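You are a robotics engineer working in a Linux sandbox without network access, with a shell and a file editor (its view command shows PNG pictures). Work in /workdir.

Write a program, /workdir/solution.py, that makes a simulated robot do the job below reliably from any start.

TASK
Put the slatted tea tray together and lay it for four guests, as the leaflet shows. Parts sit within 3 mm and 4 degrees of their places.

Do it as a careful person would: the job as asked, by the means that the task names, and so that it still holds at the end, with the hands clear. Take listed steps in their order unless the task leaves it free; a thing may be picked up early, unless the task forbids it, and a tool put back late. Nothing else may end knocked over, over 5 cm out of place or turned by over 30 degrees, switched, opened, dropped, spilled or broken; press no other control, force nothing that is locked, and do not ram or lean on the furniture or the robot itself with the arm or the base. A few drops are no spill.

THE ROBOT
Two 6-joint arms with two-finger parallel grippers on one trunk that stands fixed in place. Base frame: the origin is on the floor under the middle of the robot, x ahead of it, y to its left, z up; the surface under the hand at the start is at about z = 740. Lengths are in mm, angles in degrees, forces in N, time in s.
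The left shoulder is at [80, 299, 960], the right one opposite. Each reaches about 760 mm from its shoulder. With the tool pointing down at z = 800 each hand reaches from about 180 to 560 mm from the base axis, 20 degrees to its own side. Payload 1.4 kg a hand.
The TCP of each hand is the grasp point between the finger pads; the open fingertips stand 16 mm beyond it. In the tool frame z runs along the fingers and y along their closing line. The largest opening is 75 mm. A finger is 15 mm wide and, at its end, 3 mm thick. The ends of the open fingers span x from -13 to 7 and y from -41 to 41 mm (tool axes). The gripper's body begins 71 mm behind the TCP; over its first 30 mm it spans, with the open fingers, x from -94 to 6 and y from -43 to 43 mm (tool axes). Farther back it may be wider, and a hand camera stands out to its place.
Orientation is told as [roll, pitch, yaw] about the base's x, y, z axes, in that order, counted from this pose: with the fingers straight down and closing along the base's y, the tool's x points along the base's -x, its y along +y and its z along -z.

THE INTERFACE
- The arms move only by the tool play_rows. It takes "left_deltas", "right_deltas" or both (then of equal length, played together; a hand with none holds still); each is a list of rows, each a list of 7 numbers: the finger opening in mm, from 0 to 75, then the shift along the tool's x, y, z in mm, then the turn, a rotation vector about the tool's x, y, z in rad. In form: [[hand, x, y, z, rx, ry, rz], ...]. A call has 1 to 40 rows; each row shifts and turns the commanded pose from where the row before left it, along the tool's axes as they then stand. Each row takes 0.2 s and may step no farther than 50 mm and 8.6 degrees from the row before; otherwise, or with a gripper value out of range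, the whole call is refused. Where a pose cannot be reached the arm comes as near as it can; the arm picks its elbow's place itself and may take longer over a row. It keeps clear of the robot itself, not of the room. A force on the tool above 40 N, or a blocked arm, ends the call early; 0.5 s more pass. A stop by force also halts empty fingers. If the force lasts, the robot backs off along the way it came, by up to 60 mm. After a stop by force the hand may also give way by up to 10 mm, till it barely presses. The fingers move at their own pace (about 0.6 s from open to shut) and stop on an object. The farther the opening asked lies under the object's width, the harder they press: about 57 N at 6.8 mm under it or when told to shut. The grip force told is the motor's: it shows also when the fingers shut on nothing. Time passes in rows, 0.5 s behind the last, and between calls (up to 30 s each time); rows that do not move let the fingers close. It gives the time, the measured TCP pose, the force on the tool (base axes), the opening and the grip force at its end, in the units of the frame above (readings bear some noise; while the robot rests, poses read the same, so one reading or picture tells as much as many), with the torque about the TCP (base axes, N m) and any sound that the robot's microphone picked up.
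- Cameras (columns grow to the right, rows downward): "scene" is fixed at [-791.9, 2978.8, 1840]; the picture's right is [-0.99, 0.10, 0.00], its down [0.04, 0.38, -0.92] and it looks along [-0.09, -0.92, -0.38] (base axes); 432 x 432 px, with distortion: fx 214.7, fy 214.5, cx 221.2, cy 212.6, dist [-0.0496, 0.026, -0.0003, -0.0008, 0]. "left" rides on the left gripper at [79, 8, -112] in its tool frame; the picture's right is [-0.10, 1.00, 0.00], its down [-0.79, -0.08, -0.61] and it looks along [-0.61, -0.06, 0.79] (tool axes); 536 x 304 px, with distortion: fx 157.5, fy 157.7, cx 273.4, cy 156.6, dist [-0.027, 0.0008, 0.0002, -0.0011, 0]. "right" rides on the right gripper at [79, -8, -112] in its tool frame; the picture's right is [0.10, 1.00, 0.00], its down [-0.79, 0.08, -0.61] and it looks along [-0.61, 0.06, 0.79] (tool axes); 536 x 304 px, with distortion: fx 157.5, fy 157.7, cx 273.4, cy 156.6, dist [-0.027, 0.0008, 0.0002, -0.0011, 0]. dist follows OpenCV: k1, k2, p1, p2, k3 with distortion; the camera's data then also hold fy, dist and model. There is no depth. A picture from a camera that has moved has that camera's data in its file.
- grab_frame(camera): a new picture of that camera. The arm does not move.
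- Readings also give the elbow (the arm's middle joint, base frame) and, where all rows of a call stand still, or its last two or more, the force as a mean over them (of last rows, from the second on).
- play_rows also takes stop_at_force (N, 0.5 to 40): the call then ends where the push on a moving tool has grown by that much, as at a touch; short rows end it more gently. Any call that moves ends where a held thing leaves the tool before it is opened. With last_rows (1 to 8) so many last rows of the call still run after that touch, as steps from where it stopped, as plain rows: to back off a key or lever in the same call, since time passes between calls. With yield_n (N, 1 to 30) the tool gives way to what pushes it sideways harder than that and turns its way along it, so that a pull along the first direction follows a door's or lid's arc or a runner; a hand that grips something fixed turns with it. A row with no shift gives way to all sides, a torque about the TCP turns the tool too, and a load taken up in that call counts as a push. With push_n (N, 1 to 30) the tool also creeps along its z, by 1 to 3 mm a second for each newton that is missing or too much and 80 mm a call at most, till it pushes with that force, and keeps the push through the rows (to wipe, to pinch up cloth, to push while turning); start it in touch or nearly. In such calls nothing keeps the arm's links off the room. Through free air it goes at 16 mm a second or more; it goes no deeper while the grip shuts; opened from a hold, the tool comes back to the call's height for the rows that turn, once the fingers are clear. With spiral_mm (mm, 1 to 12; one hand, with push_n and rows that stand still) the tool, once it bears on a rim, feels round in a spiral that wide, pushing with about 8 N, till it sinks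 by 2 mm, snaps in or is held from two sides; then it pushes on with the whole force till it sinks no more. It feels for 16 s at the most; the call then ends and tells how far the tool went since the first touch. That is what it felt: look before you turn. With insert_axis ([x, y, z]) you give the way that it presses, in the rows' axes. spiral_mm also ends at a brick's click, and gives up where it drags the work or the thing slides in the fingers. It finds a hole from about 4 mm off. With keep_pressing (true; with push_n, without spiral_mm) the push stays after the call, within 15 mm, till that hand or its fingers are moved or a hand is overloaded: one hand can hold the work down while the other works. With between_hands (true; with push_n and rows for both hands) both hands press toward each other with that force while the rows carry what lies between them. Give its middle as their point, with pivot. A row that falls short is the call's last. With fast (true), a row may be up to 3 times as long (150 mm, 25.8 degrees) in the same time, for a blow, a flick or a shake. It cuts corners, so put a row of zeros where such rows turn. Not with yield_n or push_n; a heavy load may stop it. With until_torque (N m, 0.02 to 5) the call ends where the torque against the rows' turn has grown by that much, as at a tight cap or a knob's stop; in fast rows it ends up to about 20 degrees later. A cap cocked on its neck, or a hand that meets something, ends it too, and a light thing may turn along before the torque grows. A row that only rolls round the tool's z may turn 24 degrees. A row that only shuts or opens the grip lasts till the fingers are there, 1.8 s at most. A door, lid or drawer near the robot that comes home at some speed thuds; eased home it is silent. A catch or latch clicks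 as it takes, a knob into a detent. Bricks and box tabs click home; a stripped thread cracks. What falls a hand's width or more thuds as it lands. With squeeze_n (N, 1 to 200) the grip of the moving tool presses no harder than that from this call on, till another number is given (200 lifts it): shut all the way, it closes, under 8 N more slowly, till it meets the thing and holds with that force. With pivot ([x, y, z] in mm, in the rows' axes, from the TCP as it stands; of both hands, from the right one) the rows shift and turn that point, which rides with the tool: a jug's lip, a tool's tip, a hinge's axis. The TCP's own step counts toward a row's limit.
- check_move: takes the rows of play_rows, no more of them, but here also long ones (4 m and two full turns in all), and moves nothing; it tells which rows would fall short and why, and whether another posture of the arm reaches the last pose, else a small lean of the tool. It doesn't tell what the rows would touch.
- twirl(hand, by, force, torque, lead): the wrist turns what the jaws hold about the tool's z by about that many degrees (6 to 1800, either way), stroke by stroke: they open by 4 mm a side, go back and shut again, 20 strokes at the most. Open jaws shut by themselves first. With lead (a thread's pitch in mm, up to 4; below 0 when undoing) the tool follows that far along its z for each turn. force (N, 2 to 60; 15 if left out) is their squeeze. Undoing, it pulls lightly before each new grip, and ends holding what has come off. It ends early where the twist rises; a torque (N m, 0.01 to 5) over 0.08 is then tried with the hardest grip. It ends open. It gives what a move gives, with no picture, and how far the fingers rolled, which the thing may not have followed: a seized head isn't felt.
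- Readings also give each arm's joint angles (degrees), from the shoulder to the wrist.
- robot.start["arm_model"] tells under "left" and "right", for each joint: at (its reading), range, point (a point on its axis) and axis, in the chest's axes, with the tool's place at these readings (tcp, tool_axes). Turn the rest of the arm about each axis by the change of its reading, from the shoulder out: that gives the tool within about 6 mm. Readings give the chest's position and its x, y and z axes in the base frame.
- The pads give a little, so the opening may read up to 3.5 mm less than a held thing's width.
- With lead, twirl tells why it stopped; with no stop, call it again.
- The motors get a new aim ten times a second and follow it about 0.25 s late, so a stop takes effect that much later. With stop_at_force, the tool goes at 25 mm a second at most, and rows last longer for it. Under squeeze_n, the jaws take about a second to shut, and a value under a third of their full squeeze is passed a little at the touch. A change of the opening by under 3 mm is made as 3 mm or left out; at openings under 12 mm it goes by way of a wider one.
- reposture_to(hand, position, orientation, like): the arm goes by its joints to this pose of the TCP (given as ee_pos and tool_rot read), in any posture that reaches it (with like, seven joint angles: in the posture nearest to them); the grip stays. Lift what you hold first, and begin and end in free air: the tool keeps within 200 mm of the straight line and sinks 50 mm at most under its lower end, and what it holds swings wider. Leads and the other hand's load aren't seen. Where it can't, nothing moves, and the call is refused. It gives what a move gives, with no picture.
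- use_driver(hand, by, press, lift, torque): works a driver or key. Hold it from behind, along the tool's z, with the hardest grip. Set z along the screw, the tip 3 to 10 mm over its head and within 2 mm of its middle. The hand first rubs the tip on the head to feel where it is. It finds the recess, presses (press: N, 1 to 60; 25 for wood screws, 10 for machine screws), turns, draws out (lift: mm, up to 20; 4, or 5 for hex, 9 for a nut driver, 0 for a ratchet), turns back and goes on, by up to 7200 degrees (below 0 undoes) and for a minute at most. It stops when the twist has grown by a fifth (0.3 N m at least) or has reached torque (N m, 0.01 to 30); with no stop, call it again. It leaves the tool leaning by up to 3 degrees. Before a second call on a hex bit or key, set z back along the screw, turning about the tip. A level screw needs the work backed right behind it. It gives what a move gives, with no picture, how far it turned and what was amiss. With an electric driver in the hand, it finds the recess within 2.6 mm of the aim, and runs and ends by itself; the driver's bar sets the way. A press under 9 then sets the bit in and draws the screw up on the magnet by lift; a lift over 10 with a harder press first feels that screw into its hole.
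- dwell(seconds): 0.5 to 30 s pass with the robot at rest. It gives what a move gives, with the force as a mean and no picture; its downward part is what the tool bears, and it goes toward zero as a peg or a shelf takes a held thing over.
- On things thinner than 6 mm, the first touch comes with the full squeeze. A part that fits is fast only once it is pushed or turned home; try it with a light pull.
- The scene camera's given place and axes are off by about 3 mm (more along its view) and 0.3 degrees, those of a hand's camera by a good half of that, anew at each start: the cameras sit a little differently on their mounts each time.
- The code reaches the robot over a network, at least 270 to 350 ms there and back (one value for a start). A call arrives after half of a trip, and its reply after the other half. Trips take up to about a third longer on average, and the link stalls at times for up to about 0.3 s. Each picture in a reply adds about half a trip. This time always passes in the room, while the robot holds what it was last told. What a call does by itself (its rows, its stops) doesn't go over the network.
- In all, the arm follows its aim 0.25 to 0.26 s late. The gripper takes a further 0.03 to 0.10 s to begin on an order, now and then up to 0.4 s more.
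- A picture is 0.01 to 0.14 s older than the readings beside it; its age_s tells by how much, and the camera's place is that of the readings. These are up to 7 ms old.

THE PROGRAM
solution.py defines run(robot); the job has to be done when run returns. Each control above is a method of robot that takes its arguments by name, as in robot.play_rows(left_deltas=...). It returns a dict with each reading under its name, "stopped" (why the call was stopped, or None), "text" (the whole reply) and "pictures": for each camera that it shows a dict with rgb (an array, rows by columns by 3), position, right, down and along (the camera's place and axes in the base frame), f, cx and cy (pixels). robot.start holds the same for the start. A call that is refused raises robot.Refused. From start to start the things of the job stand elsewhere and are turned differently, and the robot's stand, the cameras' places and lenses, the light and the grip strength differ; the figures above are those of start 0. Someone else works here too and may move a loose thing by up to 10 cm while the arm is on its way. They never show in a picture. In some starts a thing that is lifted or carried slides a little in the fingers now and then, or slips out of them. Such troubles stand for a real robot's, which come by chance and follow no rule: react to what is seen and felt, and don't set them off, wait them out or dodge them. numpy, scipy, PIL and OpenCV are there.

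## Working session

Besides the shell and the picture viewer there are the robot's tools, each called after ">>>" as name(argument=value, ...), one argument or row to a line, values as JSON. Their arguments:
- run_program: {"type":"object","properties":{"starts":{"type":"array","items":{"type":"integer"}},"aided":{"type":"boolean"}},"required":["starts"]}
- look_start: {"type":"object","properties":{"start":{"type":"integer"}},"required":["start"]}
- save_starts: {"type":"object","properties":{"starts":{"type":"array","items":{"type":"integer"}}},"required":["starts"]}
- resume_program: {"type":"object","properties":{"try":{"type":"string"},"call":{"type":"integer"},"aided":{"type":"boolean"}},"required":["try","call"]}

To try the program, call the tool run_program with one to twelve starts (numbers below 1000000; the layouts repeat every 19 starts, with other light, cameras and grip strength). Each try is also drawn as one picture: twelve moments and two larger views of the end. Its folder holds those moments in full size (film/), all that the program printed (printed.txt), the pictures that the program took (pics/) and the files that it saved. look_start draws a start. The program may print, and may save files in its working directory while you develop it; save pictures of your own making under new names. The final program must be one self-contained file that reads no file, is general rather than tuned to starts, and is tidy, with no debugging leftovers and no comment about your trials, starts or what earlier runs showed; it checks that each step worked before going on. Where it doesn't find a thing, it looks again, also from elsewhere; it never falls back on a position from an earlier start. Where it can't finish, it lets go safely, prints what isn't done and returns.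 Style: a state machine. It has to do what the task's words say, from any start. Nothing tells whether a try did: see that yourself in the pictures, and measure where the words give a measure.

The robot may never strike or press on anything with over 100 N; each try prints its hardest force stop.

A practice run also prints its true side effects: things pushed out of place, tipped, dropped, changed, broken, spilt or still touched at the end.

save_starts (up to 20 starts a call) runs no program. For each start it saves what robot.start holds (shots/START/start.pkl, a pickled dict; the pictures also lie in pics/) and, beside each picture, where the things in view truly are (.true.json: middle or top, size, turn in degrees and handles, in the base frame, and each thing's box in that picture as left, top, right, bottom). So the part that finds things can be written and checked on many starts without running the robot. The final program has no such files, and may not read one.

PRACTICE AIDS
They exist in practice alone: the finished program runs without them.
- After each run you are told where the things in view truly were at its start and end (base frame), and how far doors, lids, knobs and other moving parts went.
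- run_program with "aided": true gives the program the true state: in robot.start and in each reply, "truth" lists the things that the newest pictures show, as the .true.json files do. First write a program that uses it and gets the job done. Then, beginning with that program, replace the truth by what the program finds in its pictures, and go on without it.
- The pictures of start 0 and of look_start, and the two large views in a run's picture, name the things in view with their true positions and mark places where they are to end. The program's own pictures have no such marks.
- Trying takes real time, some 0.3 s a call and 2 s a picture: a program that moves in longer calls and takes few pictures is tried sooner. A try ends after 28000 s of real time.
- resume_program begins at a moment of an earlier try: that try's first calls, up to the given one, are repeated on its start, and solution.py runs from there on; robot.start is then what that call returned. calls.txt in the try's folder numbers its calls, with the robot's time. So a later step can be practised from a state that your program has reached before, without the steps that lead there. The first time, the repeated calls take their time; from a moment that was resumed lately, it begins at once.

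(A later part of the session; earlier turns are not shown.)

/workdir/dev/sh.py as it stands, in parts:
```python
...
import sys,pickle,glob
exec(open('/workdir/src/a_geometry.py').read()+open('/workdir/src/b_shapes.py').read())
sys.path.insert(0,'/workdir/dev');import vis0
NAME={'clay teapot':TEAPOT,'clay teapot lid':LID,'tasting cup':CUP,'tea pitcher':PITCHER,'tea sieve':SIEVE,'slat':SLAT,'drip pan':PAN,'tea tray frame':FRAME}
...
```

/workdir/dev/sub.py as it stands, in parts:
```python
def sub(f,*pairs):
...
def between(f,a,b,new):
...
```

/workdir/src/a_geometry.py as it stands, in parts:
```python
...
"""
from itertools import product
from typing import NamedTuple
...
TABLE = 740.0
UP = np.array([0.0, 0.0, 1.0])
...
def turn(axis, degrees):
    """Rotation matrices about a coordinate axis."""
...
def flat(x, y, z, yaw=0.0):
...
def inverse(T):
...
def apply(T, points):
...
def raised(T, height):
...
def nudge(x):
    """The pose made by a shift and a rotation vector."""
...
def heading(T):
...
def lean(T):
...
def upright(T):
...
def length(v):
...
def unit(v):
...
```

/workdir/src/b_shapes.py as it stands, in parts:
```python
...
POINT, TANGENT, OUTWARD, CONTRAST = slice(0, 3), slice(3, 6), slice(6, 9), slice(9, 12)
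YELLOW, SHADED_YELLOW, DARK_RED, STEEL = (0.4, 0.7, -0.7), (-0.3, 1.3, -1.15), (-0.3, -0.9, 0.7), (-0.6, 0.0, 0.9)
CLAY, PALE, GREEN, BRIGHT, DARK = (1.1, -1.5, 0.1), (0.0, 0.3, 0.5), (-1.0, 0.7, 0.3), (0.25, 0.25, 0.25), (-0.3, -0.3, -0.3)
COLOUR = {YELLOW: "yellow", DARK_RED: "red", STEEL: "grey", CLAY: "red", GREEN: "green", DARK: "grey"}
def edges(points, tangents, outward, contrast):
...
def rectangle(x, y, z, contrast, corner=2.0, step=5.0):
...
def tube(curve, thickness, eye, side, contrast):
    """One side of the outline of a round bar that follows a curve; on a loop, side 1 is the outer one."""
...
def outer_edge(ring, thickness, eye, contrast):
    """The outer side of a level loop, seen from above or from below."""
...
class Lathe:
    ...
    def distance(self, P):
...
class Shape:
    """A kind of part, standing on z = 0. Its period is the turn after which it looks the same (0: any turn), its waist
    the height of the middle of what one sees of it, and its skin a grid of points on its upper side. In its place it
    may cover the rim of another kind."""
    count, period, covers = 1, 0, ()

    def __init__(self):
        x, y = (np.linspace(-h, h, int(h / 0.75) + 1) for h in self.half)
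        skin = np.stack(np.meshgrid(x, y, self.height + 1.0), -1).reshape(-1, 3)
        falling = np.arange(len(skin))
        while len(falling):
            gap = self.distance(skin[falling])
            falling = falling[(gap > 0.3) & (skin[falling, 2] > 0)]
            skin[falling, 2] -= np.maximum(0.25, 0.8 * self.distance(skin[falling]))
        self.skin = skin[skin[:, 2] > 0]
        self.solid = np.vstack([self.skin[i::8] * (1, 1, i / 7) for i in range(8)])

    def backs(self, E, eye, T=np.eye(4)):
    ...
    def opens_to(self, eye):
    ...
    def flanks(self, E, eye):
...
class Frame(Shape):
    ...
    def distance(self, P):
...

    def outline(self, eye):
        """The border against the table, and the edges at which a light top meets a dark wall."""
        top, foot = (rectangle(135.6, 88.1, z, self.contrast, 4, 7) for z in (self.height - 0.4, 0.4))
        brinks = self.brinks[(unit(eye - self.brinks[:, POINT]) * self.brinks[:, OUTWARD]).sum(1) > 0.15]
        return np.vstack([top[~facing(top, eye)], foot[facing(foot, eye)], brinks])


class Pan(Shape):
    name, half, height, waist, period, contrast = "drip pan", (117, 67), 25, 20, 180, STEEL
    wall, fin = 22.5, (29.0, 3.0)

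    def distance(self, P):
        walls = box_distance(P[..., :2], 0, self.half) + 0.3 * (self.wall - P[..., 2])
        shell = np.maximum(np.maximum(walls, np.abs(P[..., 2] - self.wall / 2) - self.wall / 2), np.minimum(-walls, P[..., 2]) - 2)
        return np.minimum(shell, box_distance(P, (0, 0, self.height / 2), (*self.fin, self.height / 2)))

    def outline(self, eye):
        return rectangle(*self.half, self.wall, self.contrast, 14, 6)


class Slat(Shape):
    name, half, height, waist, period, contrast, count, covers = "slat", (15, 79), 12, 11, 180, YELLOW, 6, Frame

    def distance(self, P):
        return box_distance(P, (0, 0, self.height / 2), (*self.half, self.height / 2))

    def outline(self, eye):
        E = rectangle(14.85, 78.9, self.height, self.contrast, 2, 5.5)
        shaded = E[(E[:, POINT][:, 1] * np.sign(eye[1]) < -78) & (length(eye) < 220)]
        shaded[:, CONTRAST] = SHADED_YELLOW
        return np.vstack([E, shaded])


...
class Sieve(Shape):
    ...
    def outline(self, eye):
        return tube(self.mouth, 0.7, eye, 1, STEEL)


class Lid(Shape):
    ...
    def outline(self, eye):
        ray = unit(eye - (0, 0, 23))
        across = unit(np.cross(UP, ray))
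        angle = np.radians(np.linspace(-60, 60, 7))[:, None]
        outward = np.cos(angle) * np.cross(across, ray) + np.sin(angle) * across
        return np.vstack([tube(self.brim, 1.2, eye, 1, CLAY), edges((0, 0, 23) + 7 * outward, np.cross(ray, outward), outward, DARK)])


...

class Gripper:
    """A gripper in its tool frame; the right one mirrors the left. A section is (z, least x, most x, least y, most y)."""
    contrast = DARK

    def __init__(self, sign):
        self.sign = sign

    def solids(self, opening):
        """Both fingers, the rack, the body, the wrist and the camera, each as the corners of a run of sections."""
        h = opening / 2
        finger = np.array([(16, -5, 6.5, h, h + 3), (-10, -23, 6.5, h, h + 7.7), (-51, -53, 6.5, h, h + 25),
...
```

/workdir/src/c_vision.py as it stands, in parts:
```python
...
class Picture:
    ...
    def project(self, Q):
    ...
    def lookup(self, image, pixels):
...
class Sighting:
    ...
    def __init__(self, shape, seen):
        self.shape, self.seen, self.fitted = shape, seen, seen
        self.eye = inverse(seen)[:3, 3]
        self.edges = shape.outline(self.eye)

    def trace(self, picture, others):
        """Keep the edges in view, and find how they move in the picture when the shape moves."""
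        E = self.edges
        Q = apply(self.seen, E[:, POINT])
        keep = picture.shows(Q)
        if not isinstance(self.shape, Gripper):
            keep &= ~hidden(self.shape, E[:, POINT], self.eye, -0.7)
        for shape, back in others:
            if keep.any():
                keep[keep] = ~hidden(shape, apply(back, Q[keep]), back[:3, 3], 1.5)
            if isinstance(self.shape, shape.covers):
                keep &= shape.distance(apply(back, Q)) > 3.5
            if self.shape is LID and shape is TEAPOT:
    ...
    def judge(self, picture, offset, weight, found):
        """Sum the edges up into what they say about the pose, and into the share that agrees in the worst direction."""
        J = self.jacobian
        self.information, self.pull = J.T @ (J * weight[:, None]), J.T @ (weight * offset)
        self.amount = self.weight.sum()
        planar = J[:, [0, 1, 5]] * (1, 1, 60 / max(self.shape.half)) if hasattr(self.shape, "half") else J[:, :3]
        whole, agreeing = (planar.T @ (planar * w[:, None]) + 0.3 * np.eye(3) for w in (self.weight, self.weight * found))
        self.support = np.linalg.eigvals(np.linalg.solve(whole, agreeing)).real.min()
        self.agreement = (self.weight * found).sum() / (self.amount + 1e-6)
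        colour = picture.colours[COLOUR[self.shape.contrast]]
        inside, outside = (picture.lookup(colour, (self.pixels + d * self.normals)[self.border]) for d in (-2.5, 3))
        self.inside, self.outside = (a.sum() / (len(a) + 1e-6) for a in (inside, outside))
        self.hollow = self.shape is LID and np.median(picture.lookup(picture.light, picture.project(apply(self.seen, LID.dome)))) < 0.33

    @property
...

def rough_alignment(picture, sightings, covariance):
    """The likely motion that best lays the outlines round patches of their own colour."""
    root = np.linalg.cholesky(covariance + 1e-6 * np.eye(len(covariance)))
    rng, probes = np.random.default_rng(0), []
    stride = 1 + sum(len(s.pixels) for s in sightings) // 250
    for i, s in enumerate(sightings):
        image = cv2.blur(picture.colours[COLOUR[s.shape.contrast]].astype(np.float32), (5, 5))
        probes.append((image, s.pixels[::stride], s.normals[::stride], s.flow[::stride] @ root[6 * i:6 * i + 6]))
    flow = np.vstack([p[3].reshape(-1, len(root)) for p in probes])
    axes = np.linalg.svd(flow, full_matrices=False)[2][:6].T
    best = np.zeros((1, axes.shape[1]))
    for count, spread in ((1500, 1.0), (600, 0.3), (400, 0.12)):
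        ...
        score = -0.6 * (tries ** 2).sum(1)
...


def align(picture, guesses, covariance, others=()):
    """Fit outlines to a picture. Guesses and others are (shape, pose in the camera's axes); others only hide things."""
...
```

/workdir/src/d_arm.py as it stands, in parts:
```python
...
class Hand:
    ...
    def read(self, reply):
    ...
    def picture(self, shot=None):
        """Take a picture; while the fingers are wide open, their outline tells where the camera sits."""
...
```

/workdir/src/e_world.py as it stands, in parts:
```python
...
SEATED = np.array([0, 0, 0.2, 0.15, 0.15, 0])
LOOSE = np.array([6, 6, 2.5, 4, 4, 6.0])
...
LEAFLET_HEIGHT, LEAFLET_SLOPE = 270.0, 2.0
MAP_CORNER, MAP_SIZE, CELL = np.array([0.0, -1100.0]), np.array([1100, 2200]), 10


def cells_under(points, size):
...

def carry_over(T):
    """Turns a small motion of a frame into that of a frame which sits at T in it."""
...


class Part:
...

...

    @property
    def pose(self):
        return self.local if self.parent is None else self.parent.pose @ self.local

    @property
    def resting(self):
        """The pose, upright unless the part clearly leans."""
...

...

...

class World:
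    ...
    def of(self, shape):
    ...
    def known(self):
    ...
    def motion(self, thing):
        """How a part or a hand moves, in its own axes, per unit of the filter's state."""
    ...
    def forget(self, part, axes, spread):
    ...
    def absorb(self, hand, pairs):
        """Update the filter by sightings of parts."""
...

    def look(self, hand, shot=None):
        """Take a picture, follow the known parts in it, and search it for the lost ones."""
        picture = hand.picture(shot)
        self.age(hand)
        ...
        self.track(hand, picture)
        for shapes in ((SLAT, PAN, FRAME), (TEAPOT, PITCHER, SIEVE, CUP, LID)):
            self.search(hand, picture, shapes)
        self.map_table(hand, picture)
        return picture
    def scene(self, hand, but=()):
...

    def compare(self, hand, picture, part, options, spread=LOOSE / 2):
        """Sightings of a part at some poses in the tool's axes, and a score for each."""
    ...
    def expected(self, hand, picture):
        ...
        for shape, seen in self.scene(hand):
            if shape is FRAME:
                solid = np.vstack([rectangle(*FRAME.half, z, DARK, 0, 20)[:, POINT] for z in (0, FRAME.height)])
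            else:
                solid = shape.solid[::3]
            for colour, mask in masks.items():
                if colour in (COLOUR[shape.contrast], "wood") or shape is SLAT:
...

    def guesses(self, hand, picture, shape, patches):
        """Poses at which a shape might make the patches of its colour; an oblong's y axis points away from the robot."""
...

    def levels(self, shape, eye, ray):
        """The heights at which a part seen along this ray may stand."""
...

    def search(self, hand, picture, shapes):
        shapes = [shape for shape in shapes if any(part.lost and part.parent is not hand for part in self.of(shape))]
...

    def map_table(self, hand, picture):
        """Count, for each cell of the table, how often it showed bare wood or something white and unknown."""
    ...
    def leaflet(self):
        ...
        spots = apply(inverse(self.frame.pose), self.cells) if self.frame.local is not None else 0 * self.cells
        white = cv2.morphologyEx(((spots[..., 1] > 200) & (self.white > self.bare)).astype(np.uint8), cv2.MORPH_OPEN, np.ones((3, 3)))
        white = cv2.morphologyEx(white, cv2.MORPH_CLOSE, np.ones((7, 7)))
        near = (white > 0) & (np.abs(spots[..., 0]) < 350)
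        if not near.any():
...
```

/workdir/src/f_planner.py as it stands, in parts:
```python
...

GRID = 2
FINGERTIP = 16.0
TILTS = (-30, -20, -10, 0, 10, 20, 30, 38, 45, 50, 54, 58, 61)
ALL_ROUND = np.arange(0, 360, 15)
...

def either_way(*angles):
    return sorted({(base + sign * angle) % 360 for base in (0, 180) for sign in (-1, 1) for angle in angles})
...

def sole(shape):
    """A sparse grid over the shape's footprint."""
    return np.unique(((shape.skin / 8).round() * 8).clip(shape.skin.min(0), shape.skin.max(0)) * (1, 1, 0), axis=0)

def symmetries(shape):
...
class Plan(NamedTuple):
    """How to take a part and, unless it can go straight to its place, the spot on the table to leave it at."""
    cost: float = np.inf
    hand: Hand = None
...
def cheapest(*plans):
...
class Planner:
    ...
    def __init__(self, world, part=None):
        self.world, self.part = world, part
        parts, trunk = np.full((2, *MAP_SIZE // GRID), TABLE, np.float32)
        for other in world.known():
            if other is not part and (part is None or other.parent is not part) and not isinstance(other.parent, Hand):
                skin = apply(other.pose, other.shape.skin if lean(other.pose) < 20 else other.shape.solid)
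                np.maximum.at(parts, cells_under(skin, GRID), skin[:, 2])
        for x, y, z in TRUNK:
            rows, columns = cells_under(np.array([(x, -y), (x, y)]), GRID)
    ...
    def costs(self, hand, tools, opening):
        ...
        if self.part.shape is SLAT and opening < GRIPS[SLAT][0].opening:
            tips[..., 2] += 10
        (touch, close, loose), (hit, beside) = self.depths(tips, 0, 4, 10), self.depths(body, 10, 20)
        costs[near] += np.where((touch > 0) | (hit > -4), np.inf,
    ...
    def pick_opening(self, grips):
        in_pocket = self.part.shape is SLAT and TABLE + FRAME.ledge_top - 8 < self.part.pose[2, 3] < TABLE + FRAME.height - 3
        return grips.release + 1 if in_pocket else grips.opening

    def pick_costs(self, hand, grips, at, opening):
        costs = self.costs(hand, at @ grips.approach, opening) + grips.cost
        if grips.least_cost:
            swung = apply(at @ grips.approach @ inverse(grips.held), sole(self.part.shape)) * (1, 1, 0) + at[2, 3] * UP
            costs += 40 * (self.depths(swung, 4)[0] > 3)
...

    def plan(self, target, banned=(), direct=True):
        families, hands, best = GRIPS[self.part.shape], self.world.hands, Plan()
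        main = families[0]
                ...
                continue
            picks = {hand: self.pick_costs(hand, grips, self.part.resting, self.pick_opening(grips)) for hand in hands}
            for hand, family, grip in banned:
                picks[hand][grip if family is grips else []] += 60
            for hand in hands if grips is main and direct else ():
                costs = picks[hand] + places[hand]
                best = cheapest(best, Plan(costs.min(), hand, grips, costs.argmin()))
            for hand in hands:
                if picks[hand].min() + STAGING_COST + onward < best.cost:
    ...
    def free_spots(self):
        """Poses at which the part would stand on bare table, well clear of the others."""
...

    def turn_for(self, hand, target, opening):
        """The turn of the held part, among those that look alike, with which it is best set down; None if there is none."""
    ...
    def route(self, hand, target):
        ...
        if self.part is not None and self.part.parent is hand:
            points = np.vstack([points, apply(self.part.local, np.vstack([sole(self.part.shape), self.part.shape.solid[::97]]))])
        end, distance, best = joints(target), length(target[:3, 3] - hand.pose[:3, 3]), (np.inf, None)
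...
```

View /workdir/v/a.png

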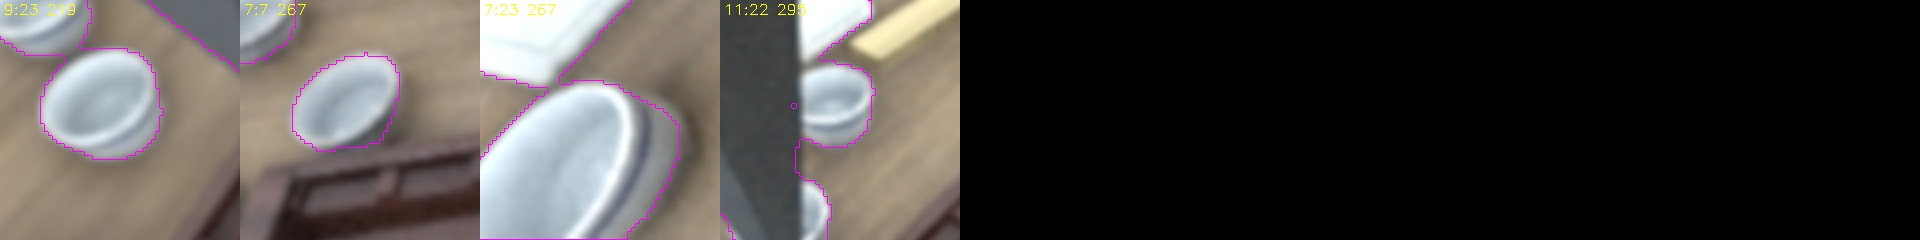

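```bash
cd /workdir && cat > /tmp/e.py <<'EOF'
import sys;sys.path.insert(0,'/workdir/dev')
from sub import *
sub('src/a_geometry.py',
('from itertools import product','from itertools import combinations, permutations, product'),
)
sub('src/b_shapes.py',
('''    the height of the middle of what one sees of it, and its skin a grid of points on its upper side. In its place it
    may cover the rim of another kind."""
    count, period, covers = 1, 0, ()
''','''    the height of the middle of what one sees of it, its skin a grid of points on its upper side and its surface a cloud
    all round it. In its place it may cover the rim of another kind."""
    count, period, covers, most_lean = 1, 0, (), 180
'''),
('''        self.solid = np.vstack([self.skin[i::8] * (1, 1, i / 7) for i in range(8)])
''','''        self.middle = np.array([0, 0, self.height / 2])
        rng = np.random.default_rng(0)
        cloud = self.middle + rng.uniform(-1, 1, (50000, 3)) * (*self.half, self.height / 2)
        self.surface = cloud[np.abs(self.distance(cloud) + 0.5) < 0.7][:4000]
        self.extremes = np.unique(self.surface[(self.surface @ rng.normal(size=(3, 150))).argmax(0)], axis=0)

    def visible_extremes(self, up):
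        return self.extremes
'''),
('''    wall, fin = 22.5, (29.0, 3.0)
''','''    wall, fin, most_lean = 22.5, (29.0, 3.0), 35
'''),
('''180, YELLOW, 6, Frame

''','''180, YELLOW, 6, Frame
    most_lean = 110

'''),
('''    def outline(self, eye):
        E = rectangle(14.85, 78.9, self.height, self.contrast, 2, 5.5)
''','''    def visible_extremes(self, up):
        """Only the face that is turned up stands out from the table."""
        top = np.array(list(product((-15, 15), (-79, 79), (12,))))
        side = np.array(list(product((15,), (-79, 79), (0, 12)))) * np.where((1, 0, 0), np.sign(up), 1)[:, None]
        return np.where((np.abs(up[:, 0]) > up[:, 2])[:, None, None], side, top)

    def outline(self, eye, up):
        if abs(up[0]) > up[2]:
            R, E = turn(1, 90 * np.sign(up[0])), rectangle(5.9, 78.9, 15, self.contrast, 2, 5.5)
            return edges(E[:, POINT] @ R.T + self.middle, E[:, TANGENT] @ R.T, E[:, OUTWARD] @ R.T, self.contrast)
        E = rectangle(14.85, 78.9, self.height, self.contrast, 2, 5.5)
'''),
('''        return tube(self.mouth, 0.7, eye, 1, STEEL)
''','''        mouth = outer_edge(self.mouth, 0.7, eye, STEEL)
        return mouth if eye[2] > 0 else self.flanks(np.vstack([mouth, self.body.outline(eye, STEEL)]), eye)
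'''),
('''        ray = unit(eye - (0, 0, 23))
''','''        if not self.opens_to(eye):
            return self.flanks(np.vstack([outer_edge(self.brim, 1.2, eye, CLAY), self.body.outline(eye, CLAY)]), eye)
        ray = unit(eye - (0, 0, 23))
'''),
('''class Gripper:
    """A gripper in its tool frame; the right one mirrors the left. A section is (z, least x, most x, least y, most y)."""
''','''class Gripper:
    """A gripper in its tool frame; the right one mirrors the left. A section is (z, least x, most x, least y, most y)."""
'''),
)
import re
s=open('/workdir/src/b_shapes.py').read();s=s.replace('def outline(self, eye):','def outline(self, eye, up):');open('/workdir/src/b_shapes.py','w').write(s)
sub('src/c_vision.py',
('''        self.edges = shape.outline(self.eye)
''',''),
('''        E = self.edges
        Q = apply(self.seen, E[:, POINT])
        keep =''','''        E = self.shape.outline(self.eye, picture.up @ self.seen[:3, :3])
        Q = apply(self.seen, E[:, POINT])
        keep ='''),
('''        self.hollow = self.shape is LID and np.median(picture.lookup(picture.light, picture.project(apply(self.seen, LID.dome)))) < 0.33
''','''        self.hollow = (self.shape is LID and LID.opens_to(self.eye)
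                       and np.median(picture.lookup(picture.light, picture.project(apply(self.seen, LID.dome)))) < 0.33)
'''),
('''def rough_alignment(''','''def pieces(mask):
    """The patches in a mask, both whole and cut apart at their necks."""
    found = []
    for size, least in ((1, 25), (7, 8), (13, 3), (21, 3)):
        disc = cv2.getStructuringElement(cv2.MORPH_ELLIPSE, (size, size))
        _, labels, stats, middles = cv2.connectedComponentsWithStats(cv2.erode(mask, disc))
        for label in np.flatnonzero(stats[1:, cv2.CC_STAT_AREA] > least) + 1:
            if all(length(middles[label] - middle) > 6 for middle in found):
                found.append(middles[label])
                yield cv2.dilate((labels == label).astype(np.uint8), disc)


def rough_alignment('''),
)
sub('src/e_world.py',
('''MAP_CORNER, MAP_SIZE, CELL = np.array([0.0, -1100.0]), np.array([1100, 2200]), 10
''','''MAP_CORNER, MAP_SIZE, CELL, GRID = np.array([0.0, -1100.0]), np.array([1100, 2200]), 10, 2
'''),
('''def carry_over(T):''','''def relief(parts):
    """A fine map of how high the table and these parts on it stand."""
    heights = np.full(MAP_SIZE // GRID, TABLE, np.float32)
    for part in parts:
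        if not isinstance(part.parent, Hand):
            points = apply(part.pose, part.shape.skin if lean(part.pose) < 30 else part.shape.surface)
            np.maximum.at(heights, cells_under(points, GRID), points[:, 2])
    return heights


def fallen_poses(shape, eye, rays, cut, heights):
    """Poses of any lean in which a shape rests on the relief and fills the outline given by some rays from the eye.
    Beyond the rays that are marked as cut, the shape may go on."""
    rng, ahead = np.random.default_rng(0), unit(rays.mean(0))
    across = Rotation.from_rotvec(np.outer(np.arange(16) * np.pi / 8, ahead)).apply(unit(np.cross(ahead, (1, 0, 0))))
    extents = rays @ across.T / (rays @ ahead)[:, None]
    extent, open_ended = extents.max(0), cut[extents.argmax(0)]
    touching = np.vstack([shape.extremes, shape.surface[:100]])

    def settle(R):
        middles = np.tile(eye + ahead * (TABLE + 30 - eye[2]) / ahead[2], (len(R), 1))
        for _ in range(6):
            T = pose(middles - R @ shape.middle, R)
            sight, points = apply(T, shape.visible_extremes(R[:, 2])) - eye, apply(T, touching)
            miss = extent - (sight @ across.T / (sight @ ahead)[..., None]).max(1)
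            miss = np.where(open_ended, np.maximum(miss, 0.1 * miss), miss) * length(middles - eye)[:, None]
            gap = (points[..., 2] - heights[cells_under(points, GRID)]).min(1)
            middles = middles + miss @ across / 8 - 0.8 * gap[:, None] * ahead / ahead[2]
        return T, (miss ** 2).mean(1) + 0.1 * gap ** 2

    R = Rotation.random(2000, rng).as_matrix()
    if shape.most_lean < 90:
        R = turn(2, rng.uniform(0, 360, 500)) @ turn(0, rng.uniform(0, shape.most_lean, 500)) @ turn(2, rng.uniform(0, 360, 500))
    R = R[(lean(R) <= shape.most_lean) & (np.abs(R[:, 2, 1]) < (0.8 if shape.period == 180 else 1))]
    costs, axes = settle(R)[1], [0, 2] if shape.period == 360 else [2]
    for _ in range(12):
        if costs.min() > 60:
            return
        seed = R[costs.argmin()]
        costs[((R * seed).sum(1)[:, axes] > np.cos(np.radians(25 if shape.period != 180 else 12))).all(1)] = np.inf
        T, near = settle(Rotation.from_rotvec(rng.normal(0, 0.1, (60, 3))).as_matrix() @ seed)
        yield T[near.argmin()]


def carry_over(T):'''),
('''    @property
    def resting(self):''','''    @property
    def middle(self):
        return apply(self.pose, self.shape.middle[None])[0]

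    @property
    def resting(self):'''),
('''    def look(self, hand, shot=None):
        """Take a picture, follow the known parts in it, and search it for the lost ones."""
''','''    def look(self, hand, shot=None, fallen=None):
        """Take a picture, follow the known parts in it, and search it for the lost ones, of which one kind may have fallen over."""
'''),
('''        for shapes in ((SLAT, PAN, FRAME), (TEAPOT, PITCHER, SIEVE, CUP, LID)):
            self.search(hand, picture, shapes)
''','''        self.merge_twins()
        for shapes in ((SLAT, PAN, FRAME), (TEAPOT, PITCHER, SIEVE, CUP, LID)):
            self.search(hand, picture, shapes, fallen)
'''),
('''    def compare(self,''','''    def merge_twins(self):
        """Where two parts have come to follow the same thing, give up the one that has been seen less."""
        for a, b in permutations(self.parts, 2):
            if a.shape is b.shape and not a.lost and b.local is not None and b.parent is None:
                if length(a.middle - b.middle) < 9 and (a.parent or a.hits >= b.hits):
                    b.local, b.in_view = None, False

    def compare(self,'''),
('''            if shape is FRAME:
                solid = np.vstack([rectangle(*FRAME.half, z, DARK, 0, 20)[:, POINT] for z in (0, FRAME.height)])
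            else:
                solid = shape.solid[::3]
''','''            solid = np.vstack([shape.extremes, shape.surface[:300]])
'''),
)
between('src/e_world.py','    def guesses(self, hand, picture, shape, patches):','    def levels(self','''    def upright_guesses(self, hand, picture, shape, patch):
        """Poses at which a shape might make a patch; an oblong's y axis points away from the robot."""
        camera = hand.camera
        rays = picture.rays(cv2.convexHull(cv2.findNonZero(patch))[:, 0]) @ camera[:3, :3].T
        for level in self.levels(shape, camera[:3, 3], rays.mean(0)) if rays[:, 2].max() < -0.2 else ():
            ground = camera[:3, 3] + rays * (level + shape.waist - camera[2, 3]) / rays[:, 2:]
            (x, y), sides, angle = cv2.minAreaRect(ground[:, :2].astype(np.float32))
            short, long = np.array(sorted(sides)) / 2 / sorted(shape.half)
            if not (0.45 < long < 2.6 and 0.5 < short < 2.0) or length(np.array([x, y]) - camera[:2, 3]) > 620:
                continue
            if shape.period == 180:
                yaws = [(angle + 90 * ((sides[0] > sides[1]) != (shape.half[0] > shape.half[1]))) % 180 - 180]
            else:
                yaws = np.arange(0, 360, 30) if shape.period else [0.0]
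                depth = cv2.distanceTransform(np.pad(patch, 1), cv2.DIST_L2, 5)[1:-1, 1:-1]
                ray = camera[:3, :3] @ picture.rays(np.argwhere(depth > 0.8 * depth.max()).mean(0)[None, ::-1])[0]
                x, y, _ = camera[:3, 3] + ray * (level + shape.waist - camera[2, 3]) / ray[2]
            yield from (flat(x, y, level, yaw) for yaw in yaws)

    def fallen_guesses(self, hand, picture, shape, patches, unsure):
        """Poses of any lean for the patches that lie well in view; a slat may show on both sides of something."""
        camera, size = hand.camera, max(*shape.half, shape.height / 2)
        heights, unsure = relief(part for part in self.known() if not part.lost), cv2.dilate(unsure, np.ones((7, 7)))
        unsure[:3], unsure[-3:], unsure[:, :3], unsure[:, -3:] = 1, 1, 1, 1
        pairs = combinations(sorted(patches, key=np.sum)[-4:], 2) if shape is SLAT else ()
        for patch in patches + [a | b for a, b in pairs]:
            pixels = cv2.convexHull(cv2.findNonZero(patch))[:, 0]
            rays = picture.rays(pixels) @ camera[:3, :3].T
            span = length(rays[:, None] - rays).max() * (TABLE + 20 - camera[2, 3]) / rays[:, 2].mean()
            if rays[:, 2].mean() < -0.6 and 0.7 * size < span < 3.2 * size:
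                yield from fallen_poses(shape, camera[:3, 3], rays, picture.lookup(unsure, pixels) > 0, heights)

''')
between('src/e_world.py','    def search(self, hand, picture, shapes):','    def map_table(','''    def candidates(self, hand, picture, shape, expected, fallen):
        """Sightings of a shape in the patches of its colour that no known part accounts for, each with a score and with
        its level if it stands upright."""
        unsure = (expected[COLOUR[shape.contrast]] | (picture.blind > 0)).astype(np.uint8)
        mask = (picture.colours[COLOUR[shape.contrast]] & (unsure == 0)).astype(np.uint8)
        patches = list(pieces(cv2.morphologyEx(cv2.morphologyEx(mask, cv2.MORPH_CLOSE, np.ones((2, 2))), cv2.MORPH_OPEN, np.ones((3, 3)))))
        guesses = [(guess, guess[2, 3]) for patch in patches for guess in self.upright_guesses(hand, picture, shape, patch)]
        for base in self.known() if shape in (SIEVE, LID) else ():
            if base.in_view and isinstance(base.shape, shape.covers):
                guess = raised(base.pose, base.shape.height - shape.plug)
                guesses.append((guess, guess[2, 3]))
        if fallen:
            guesses += [(guess, None) for guess in self.fallen_guesses(hand, picture, shape, patches, unsure)]
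        back, others, own = inverse(hand.camera), self.scene(hand), self.motion(hand)
        for guess, level in guesses:
            A = carry_over(inverse(hand.pose) @ guess) @ own
            doubt = np.sqrt(np.diag(A @ self.covariance @ A.T)).clip(0, 15)
            spread = np.r_[9, 9, doubt[2] + 0.5, doubt[3:5] + 0.3, 4 if shape.period == 180 else 12] if level else (3, 3, 3, 6, 6, 6)
            s, = align(picture, [(shape, back @ guess)], np.diag(spread) ** 2, others)
            if s.good and s.share > 0.55 and s.agreement > 0.72 and s.inside > 0.55 and s.outside < 0.35:
                yield s.agreement + 0.1 * s.share + 0.07 * bool(level), s, level

    def search(self, hand, picture, shapes, fallen=None):
        shapes = [shape for shape in shapes if any(part.lost and part.parent is not hand for part in self.of(shape))]
        if not shapes:
            return
        expected, pairs = self.expected(hand, picture), []
        found = [candidate for shape in shapes for candidate in self.candidates(hand, picture, shape, expected, shape is fallen)]
        for _, s, level in sorted(found, key=lambda candidate: -candidate[0]):
            at = hand.camera @ s.fitted
            gaps = {part: length(part.middle - apply(at, s.shape.middle[None])[0]) for part in self.known()}
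            free = [part for part in self.of(s.shape) if part.lost and part.parent is not hand]
            rivals = [part for part, gap in gaps.items() if gap < 27 and not part.lost and (part.shape.period == 180) == (s.shape.period == 180)
                      and (part.shape is s.shape or part.shape.period != 180)]
            if not free or rivals or any(s.overlaps(other) for _, other in pairs):
                continue
            part = min(free, key=lambda p: gaps.get(p, 150))
            part.parent, part.local = None, flat(*at[:2, 3], level, heading(at)) if level else at
            spread = SEATED + (60, 60, 0, 0, 0, 15) if level == TABLE else LOOSE * (10, 10, 2, 1, 1, 2) if level else [20] * 6
            self.forget(part, np.arange(6), spread)
            part.hits, part.misses, part.in_view, part.sighting = 1, 0, True, s
            pairs.append((part, s))
        if pairs:
            self.absorb(hand, pairs)

''')
sub('src/e_world.py',
('''gap < 27 and not part.lost and (part.shape.period == 180) == (s.shape.period == 180)
                      and (part.shape is s.shape or part.shape.period != 180)]''','''gap < (12 if s.shape is SLAT else 27) and not part.lost
                      and (part.shape is s.shape or part.shape.period != 180)]'''),
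('''        white = cv2.morphologyEx(((spots[..., 1] > 200) & (self.white > self.bare)).astype(np.uint8), cv2.MORPH_OPEN, np.ones((3, 3)))
        white = cv2.morphologyEx(white, cv2.MORPH_CLOSE, np.ones((7, 7)))
''','''        white = (spots[..., 1] > 200) & (self.white > self.bare) & (cv2.dilate(self.occupied.astype(np.uint8), np.ones((3, 3))) == 0)
        for operation, size in ((cv2.MORPH_OPEN, 3), (cv2.MORPH_CLOSE, 7), (cv2.MORPH_OPEN, 9)):
            white = cv2.morphologyEx(white.astype(np.uint8), operation, np.ones((size, size)))
'''))
sub('src/c_vision.py',
('''    @property
    def good(self):''','''    def overlaps(self, other):
        """Whether both take the same patch of the picture for their own."""
        ours, theirs = (cv2.convexHull(s.pixels.astype(np.float32)) for s in (self, other))
        areas = sorted(map(cv2.contourArea, (ours, theirs)))
        return cv2.intersectConvexConvex(ours, theirs)[0] > 0.45 * areas[1]

    @property
    def good(self):'''))
sub('src/f_planner.py',
('GRID = 2\n',''),
('''def either_way(''','''class Pinches:
    """Ways to hold a part that has fallen over: from all round some lines through it, each the y axis of a pose."""
    least_cost = 50.0

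    def __init__(self, shape, width, opening, squeeze, lines):
        self.width, self.opening, self.release, self.squeeze = width, opening, opening, squeeze
        self.entry = 50
        tilt, depth = (grid.ravel() for grid in np.meshgrid(np.arange(0, 360, 12), (4, 9)))
        held = (lines[:, None] @ pose(R=turn(1, tilt)) @ flat(0, 0, depth - FINGERTIP)).reshape(-1, 4, 4)
        cloud = Gripper(1).cloud(width + 12)
        fits = shape.distance(apply(held, cloud[cloud[:, 2] > -80])).min(1) > 2
        self.held = self.approach = held[fits]
        self.cost = (self.least_cost + 0.6 * np.maximum(0, 140 - lean(held)) + np.tile(9 - depth, len(lines)))[fits]


def either_way('''),
('''

def sole(shape):''','''UPWARDS = pose(R=turn(0, np.array([90, -90])))
PINCHES = {
    PAN: [],
    SLAT: [Pinches(SLAT, 12, 34, 40, np.vstack([flat(x, y, 6) @ UPWARDS for x in (-9, 9) for y in (-25, 0, 25)]))],
    TEAPOT: [Pinches(TEAPOT, 57, 75, 25, np.vstack([flat(0, 0, 20, ALL_ROUND), flat(0, 0, 28.5, ALL_ROUND[::3]) @ UPWARDS[0]]))],
    PITCHER: [Pinches(PITCHER, 56, 75, 25, flat(0, 0, 22, ALL_ROUND))],
    SIEVE: [Pinches(SIEVE, 57, 75, 15, flat(0, 0, 21, ALL_ROUND)), Pinches(SIEVE, 36, 56, 15, flat(0, 0, 7, ALL_ROUND))],
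    LID: [Pinches(LID, 42, 64, 15, flat(0, 0, 9, ALL_ROUND)), Pinches(LID, 31, 56, 15, flat(0, 0, 3, ALL_ROUND))],
    CUP: [Pinches(CUP, 47, 75, 16, flat(0, 0, 29, ALL_ROUND)), Pinches(CUP, 43, 70, 16, flat(0, 0, 17, ALL_ROUND))]}


def sole(shape):'''),
('''    """How to take a part and, unless it can go straight to its place, the spot on the table to leave it at."""
''','''    """How to take a part, and the pose to leave it in: its place, a spot on the table, or none that is known yet."""
'''),
('''        parts, trunk = np.full((2, *MAP_SIZE // GRID), TABLE, np.float32)
        for other in world.known():
            if other is not part and (part is None or other.parent is not part) and not isinstance(other.parent, Hand):
                skin = apply(other.pose, other.shape.skin if lean(other.pose) < 20 else other.shape.solid)
                np.maximum.at(parts, cells_under(skin, GRID), skin[:, 2])
''','''        parts, trunk = relief(other for other in world.known() if part is None or part not in (other, other.parent)), relief(())
'''),
('''            tips[..., 2] += 10
''','''            tips[..., 2] += 10 * (tips[..., 2] > TABLE + 25)
'''),
('''        return grips.release + 1 if in_pocket else grips.opening
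''','''        return grips.release + 1 if in_pocket and lean(self.part.pose) < 15 else grips.opening
'''),
('''        if grips.least_cost:
            swung''','''        if isinstance(grips, Pinches):
            costs += 80 * np.abs((at @ grips.held)[:, 2, 1]) + 0.2 * (180 - lean(at @ grips.held))
        elif grips.least_cost:
            swung'''),
('''    def plan(self, target, banned=(), direct=True):
        families,''','''    def picks(self, grips, banned):
        """For each hand, the cost of taking the part with each grip."""
        picks = {hand: self.pick_costs(hand, grips, self.part.resting, self.pick_opening(grips)) for hand in self.world.hands}
        for hand, family, grip in banned:
            picks[hand][grip if family is grips else []] += 60
        return picks

    def plan(self, target, banned=(), direct=True):
        leaning = lean(self.part.pose)
        best = self.plan_upright(target, banned, direct) if leaning < 45 else Plan()
        for grips in PINCHES[self.part.shape] if best.cost == np.inf and leaning > 10 else ():
            best = cheapest(best, *(Plan(costs.min(), hand, grips, costs.argmin()) for hand, costs in self.picks(grips, banned).items()))
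        return best

    def plan_upright(self, target, banned, direct):
        families,'''),
('''            picks = {hand: self.pick_costs(hand, grips, self.part.resting, self.pick_opening(grips)) for hand in hands}
            for hand, family, grip in banned:
                picks[hand][grip if family is grips else []] += 60
''','''            picks = self.picks(grips, banned)
'''),
('Plan(costs.min(), hand, grips, costs.argmin()))\n            for hand in hands:','Plan(costs.min(), hand, grips, costs.argmin(), target))\n            for hand in hands:'),
('''    def turn_for(self''','''    def spot_for(self, hand, opening):
        """A pose on the table for the held part: upright or, where the tool cannot lean so far, as nearly upright as it can be."""
        shape, held, best = self.part.shape, inverse(self.part.local), (np.inf, None)
        spots = self.free_spots()
        if not shape.period == 360:
            spots = (spots[:, None] @ symmetries(shape)[::1 if shape.period else 3]).reshape(-1, 4, 4)
        for left in np.unique(np.maximum(0, 180 - lean(held) - np.array([61, 53, 45, 35]))) if len(spots) else ():
            attitude = nudge(np.r_[0, 0, 0, unit(np.cross(held[:3, 2], -UP)) * left])
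            x, y, _ = attitude[:3, :3] @ shape.middle
            poses = spots @ flat(-x, -y, -apply(attitude, shape.extremes)[:, 2].min()) @ attitude
            costs = self.costs(hand, poses @ held, opening) + 2 * left + 0.03 * length(poses[:, :2, 3] - self.part.pose[:2, 3])
            best = min(best, (costs.min(), poses[costs.argmin()]), key=lambda option: option[0])
        return best[1]

    def turn_for(self'''),
('''np.vstack([sole(self.part.shape), self.part.shape.solid[::97]])''','''np.vstack([sole(self.part.shape), self.part.shape.extremes])'''),
)
EOF
python3 /tmp/e.py; cat src/g_job.py | sed -n 60,250p
```

```text
        undone = [goal.name for goal in self.goals if not goal.done]
        print("Not done: " + ", ".join(undone) if undone else "The tray is laid.")

    # ---- states

    def survey(self):
        for hand in self.hands:
            hand.anchor(hand.q)
            self.world.look(hand, self.robot.start["pictures"][hand.side])
        for hand in self.hands:
            self.sweep(hand, 480, (-40, -5, 30, 65))
        for spin in (-70, 70) if not self.world.frame.lost else ():
            self.view(self.world.frame.pose[:3, 3], 270, spin)
        return self.choose

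    def choose(self):
        """Take the first step that is not done, and the part for it that is easiest to get."""
        goal = next((goal for goal in self.goals if not goal.done), None)
        if goal is None:
            return self.inspect
        if goal is not self.goal:
            self.goal, self.banned, self.searches = goal, [], 0
        taken = [other.part for other in self.goals if other.done]
        parts = [part for part in self.world.of(goal.shape) if part not in taken and not part.lost]
        if goal.base.lost or not parts:
            return self.search
        for other, part in product(self.goals, parts):
            if other.shape is goal.shape and not other.done and other.is_met_by(part):
                self.settle(other, part)
                return self.choose
        if goal.tries > 7:
            return self.give_up
        plans = {part: Planner(self.world, part).plan(goal.pose, self.banned) for part in parts}
        self.part = min(plans, key=lambda part: plans[part].cost - 1000 * (part.pose[2, 3] > TABLE + 5) - 40 * (part is self.part))
        plan, load = plans[self.part], self.world.load_on(self.part)
        if load:
            self.part, plan = load, Planner(self.world, load).plan(load.pose, self.banned, direct=False)
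        if plan.cost == np.inf:
            print(f"no way to take the {self.part.shape.name} to its place")
            self.part.misses += 1
            return self.search
        _, hand, self.grips, self.grip, spot = plan
        self.stop = goal if spot is None else Goal("table", self.part.shape, None, spot, 8, 3.0)
        self.use(hand)
        return self.reach

    def search(self):
        """Look round again, from other places each time."""
        self.searches += 1
        if self.searches > 5:
            return self.give_up
        lost = [part for part in self.world.parts if part.lost and part.shape in (self.goal.shape, self.goal.base.shape)]
        for part in lost:
            for spin in (0, 50, -50) if part.local is not None else ():
                if part.lost:
                    self.view(part.pose[:3, 3], 230, spin)
        for hand in self.hands:
            if any(part.lost for part in lost) or not lost:
                self.sweep(hand, (330, 620, 230)[self.searches % 3], np.arange(-70, 95, 32) + 5 * self.searches)
        return self.choose

    def reach(self):
        """Bring the open hand over the part and make sure that the part is still there."""
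        hand, part, grips = self.hand, self.part, self.grips
        planner, planned = Planner(self.world, part), part.pose
        hand.opening = planner.pick_opening(grips)
        expected = planner.pick_costs(hand, grips, part.resting, hand.opening)[self.grip]
        self.banned.append((hand, grips, self.grip))
        hand.follow(Planner(self.world).route(hand, raised(self.grasp_pose(), self.entry() + 40)))
        for _ in range(2):
            self.world.check_heading(hand, self.world.look(hand), part)
            if part.in_view or part.lost:
                break
            hand.rise(25)
        else:
            part.misses += 1
        change = inverse(planned) @ part.pose
        if part.lost or length(change[:2, 3]) > 15 or part.shape.period and abs(wrap(heading(change))) > 15:
            self.banned.pop()
            return self.choose
        costs = Planner(self.world, part).pick_costs(hand, grips, part.resting, hand.opening)
        if costs[self.grip] == np.inf or costs[self.grip] > expected + 30 and len(self.banned) < 3:
            return self.choose if len(self.banned) < 20 else self.give_up
        return self.grasp

    def grasp(self):
        hand, part, grips, world = self.hand, self.part, self.grips, self.world
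        if not self.line_up(lambda: raised(self.grasp_pose(), self.entry()), 2.0, 4):
            raise Trouble(f"the {part.shape.name} is not where it was")
        self.line_up(self.grasp_pose, 1.5, 4)
        hand.fingers(0, squeeze_n=grips.squeeze)
        if not self.holds():
            raise Trouble(f"the fingers closed to {hand.width} mm on the {part.shape.name}")
        self.banned.pop()
        for goal in self.goals:
            goal.done &= goal.part is not part
        world.attach(part, hand)
        part.misses = 0
        world.blur(part, (1, 1.5, 0.7, 1, 1, 1.5))
        give = difference(grips.approach[self.grip], grips.held[self.grip])
        options = [inverse(nudge(give * share)) @ part.local for share in (1, 0.66, 0.33, 0)]
        hand.rise(max(35, self.goal.entry + 15), 40)
        if length(give) > 1:
            part.local = options[0]
            world.find_in_hand(hand, hand.picture(), part, options)
            world.blur(part, LOOSE / 2)
        return self.carry

    def carry(self):
        hand, part, stop = self.hand, self.part, self.stop
        self.world.look(hand)
        if not self.holds():
            raise Trouble(f"the {part.shape.name} has left the fingers")
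        planner = Planner(self.world, part)
        self.turn = planner.turn_for(hand, stop.pose, self.grips.release)
        if self.turn is None:
            return self.put_aside
        hand.follow(planner.route(hand, raised(self.place_pose(), stop.entry + (32 if part.shape is PAN else 18))), 110)
        self.world.blur(part, (1, 0.2, 1, 0.3, 1.5, 0.3))
        self.world.look(hand)
        if stop.base and stop.base.lost:
            return self.put_aside
        return self.set_down

    def put_aside(self):
        """Find a spot on the table for a held part that cannot go to its place as it is held."""
        planner = Planner(self.world, self.part)
        spots = planner.free_spots()
        costs = planner.costs(self.hand, spots @ inverse(self.part.local), self.grips.release)
        if not len(spots) or costs.min() == np.inf:
            self.lay_down()
            return self.check
        spot = spots[np.argmin(costs + 0.03 * length(spots[:, :2, 3] - self.part.pose[:2, 3]))]
        self.stop = Goal("table", self.part.shape, None, spot, 8, 3.0)
        return self.carry

    def set_down(self):
        """Line the part up just over its place and lower it, until it is seen to sit there."""
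        hand, part, stop = self.hand, self.part, self.stop
        stop.tries += 1
        for attempt in range(5):
            self.line_up(lambda: raised(self.place_pose(), stop.entry), stop.play, 6)
            if not self.holds():
                raise Trouble(f"the {part.shape.name} has left the fingers")
            if hand.held_up and stop.base is None:
                return self.let_go
            if hand.held_up:
                hand.rise(30, 30)
                break
            hand.shift(raised(self.place_pose(), -3.5), 14, learn=False)
            self.world.look(hand)
            if stop.entry > 10 and stop.misses(part)[1] > stop.gap:
                self.feel_in()
            aside, above, turned, _ = stop.misses(part)
            if above < stop.gap and aside < max(stop.play, 1.3) + 0.15 * attempt + (stop.entry > 10) and turned < 1.5 + stop.play:
                return self.let_go
            if attempt >= 2 and stop.base is None or attempt == 4 and aside < 4 and above < 12:
                return self.let_go
            hand.rise(stop.entry + 6, 30)
            self.world.look(hand)
        self.banned.append((hand, self.grips, self.grip))
        return self.put_aside

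    def let_go(self):
        hand, part, stop = self.hand, self.part, self.stop
        sits = stop.misses(part)[1] < stop.gap and not hand.held_up
        self.world.attach(part, stop.base)
        self.world.blur(part, (0.8, 0.8, 1.5, 1.5, 1.5, 1) if sits else LOOSE)
        if stop.entry < 10 or sits and part.shape is not SLAT:
            self.world.seat(part, stop.place[2, 3])
        hand.fingers(self.grips.release)
        hand.rise(self.grips.entry + 8, 30)
        return self.check

    def check(self):
        """Look at the part that was let go from two heights and, if that leaves a doubt, from the sides."""
        hand, part, stop = self.hand, self.part, self.stop
        hand.opening = WIDE_OPEN
        for height in (10, 35):
            hand.rise(height)
            self.world.check_heading(hand, self.world.look(hand), part)
        for spin in (40, -40):
            if not part.in_view or stop.base and not stop.is_met_by(part):
                self.view(part.pose[:3, 3], 190, spin)
        return self.choose

    def inspect(self):
        """Look the finished tray over, and go back to whatever has shifted."""
        for x in (-50, 50):
            self.view(apply(self.world.frame.pose, np.array([[x, 0, FRAME.height]]))[0], 220)
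        for goal in self.goals:
```

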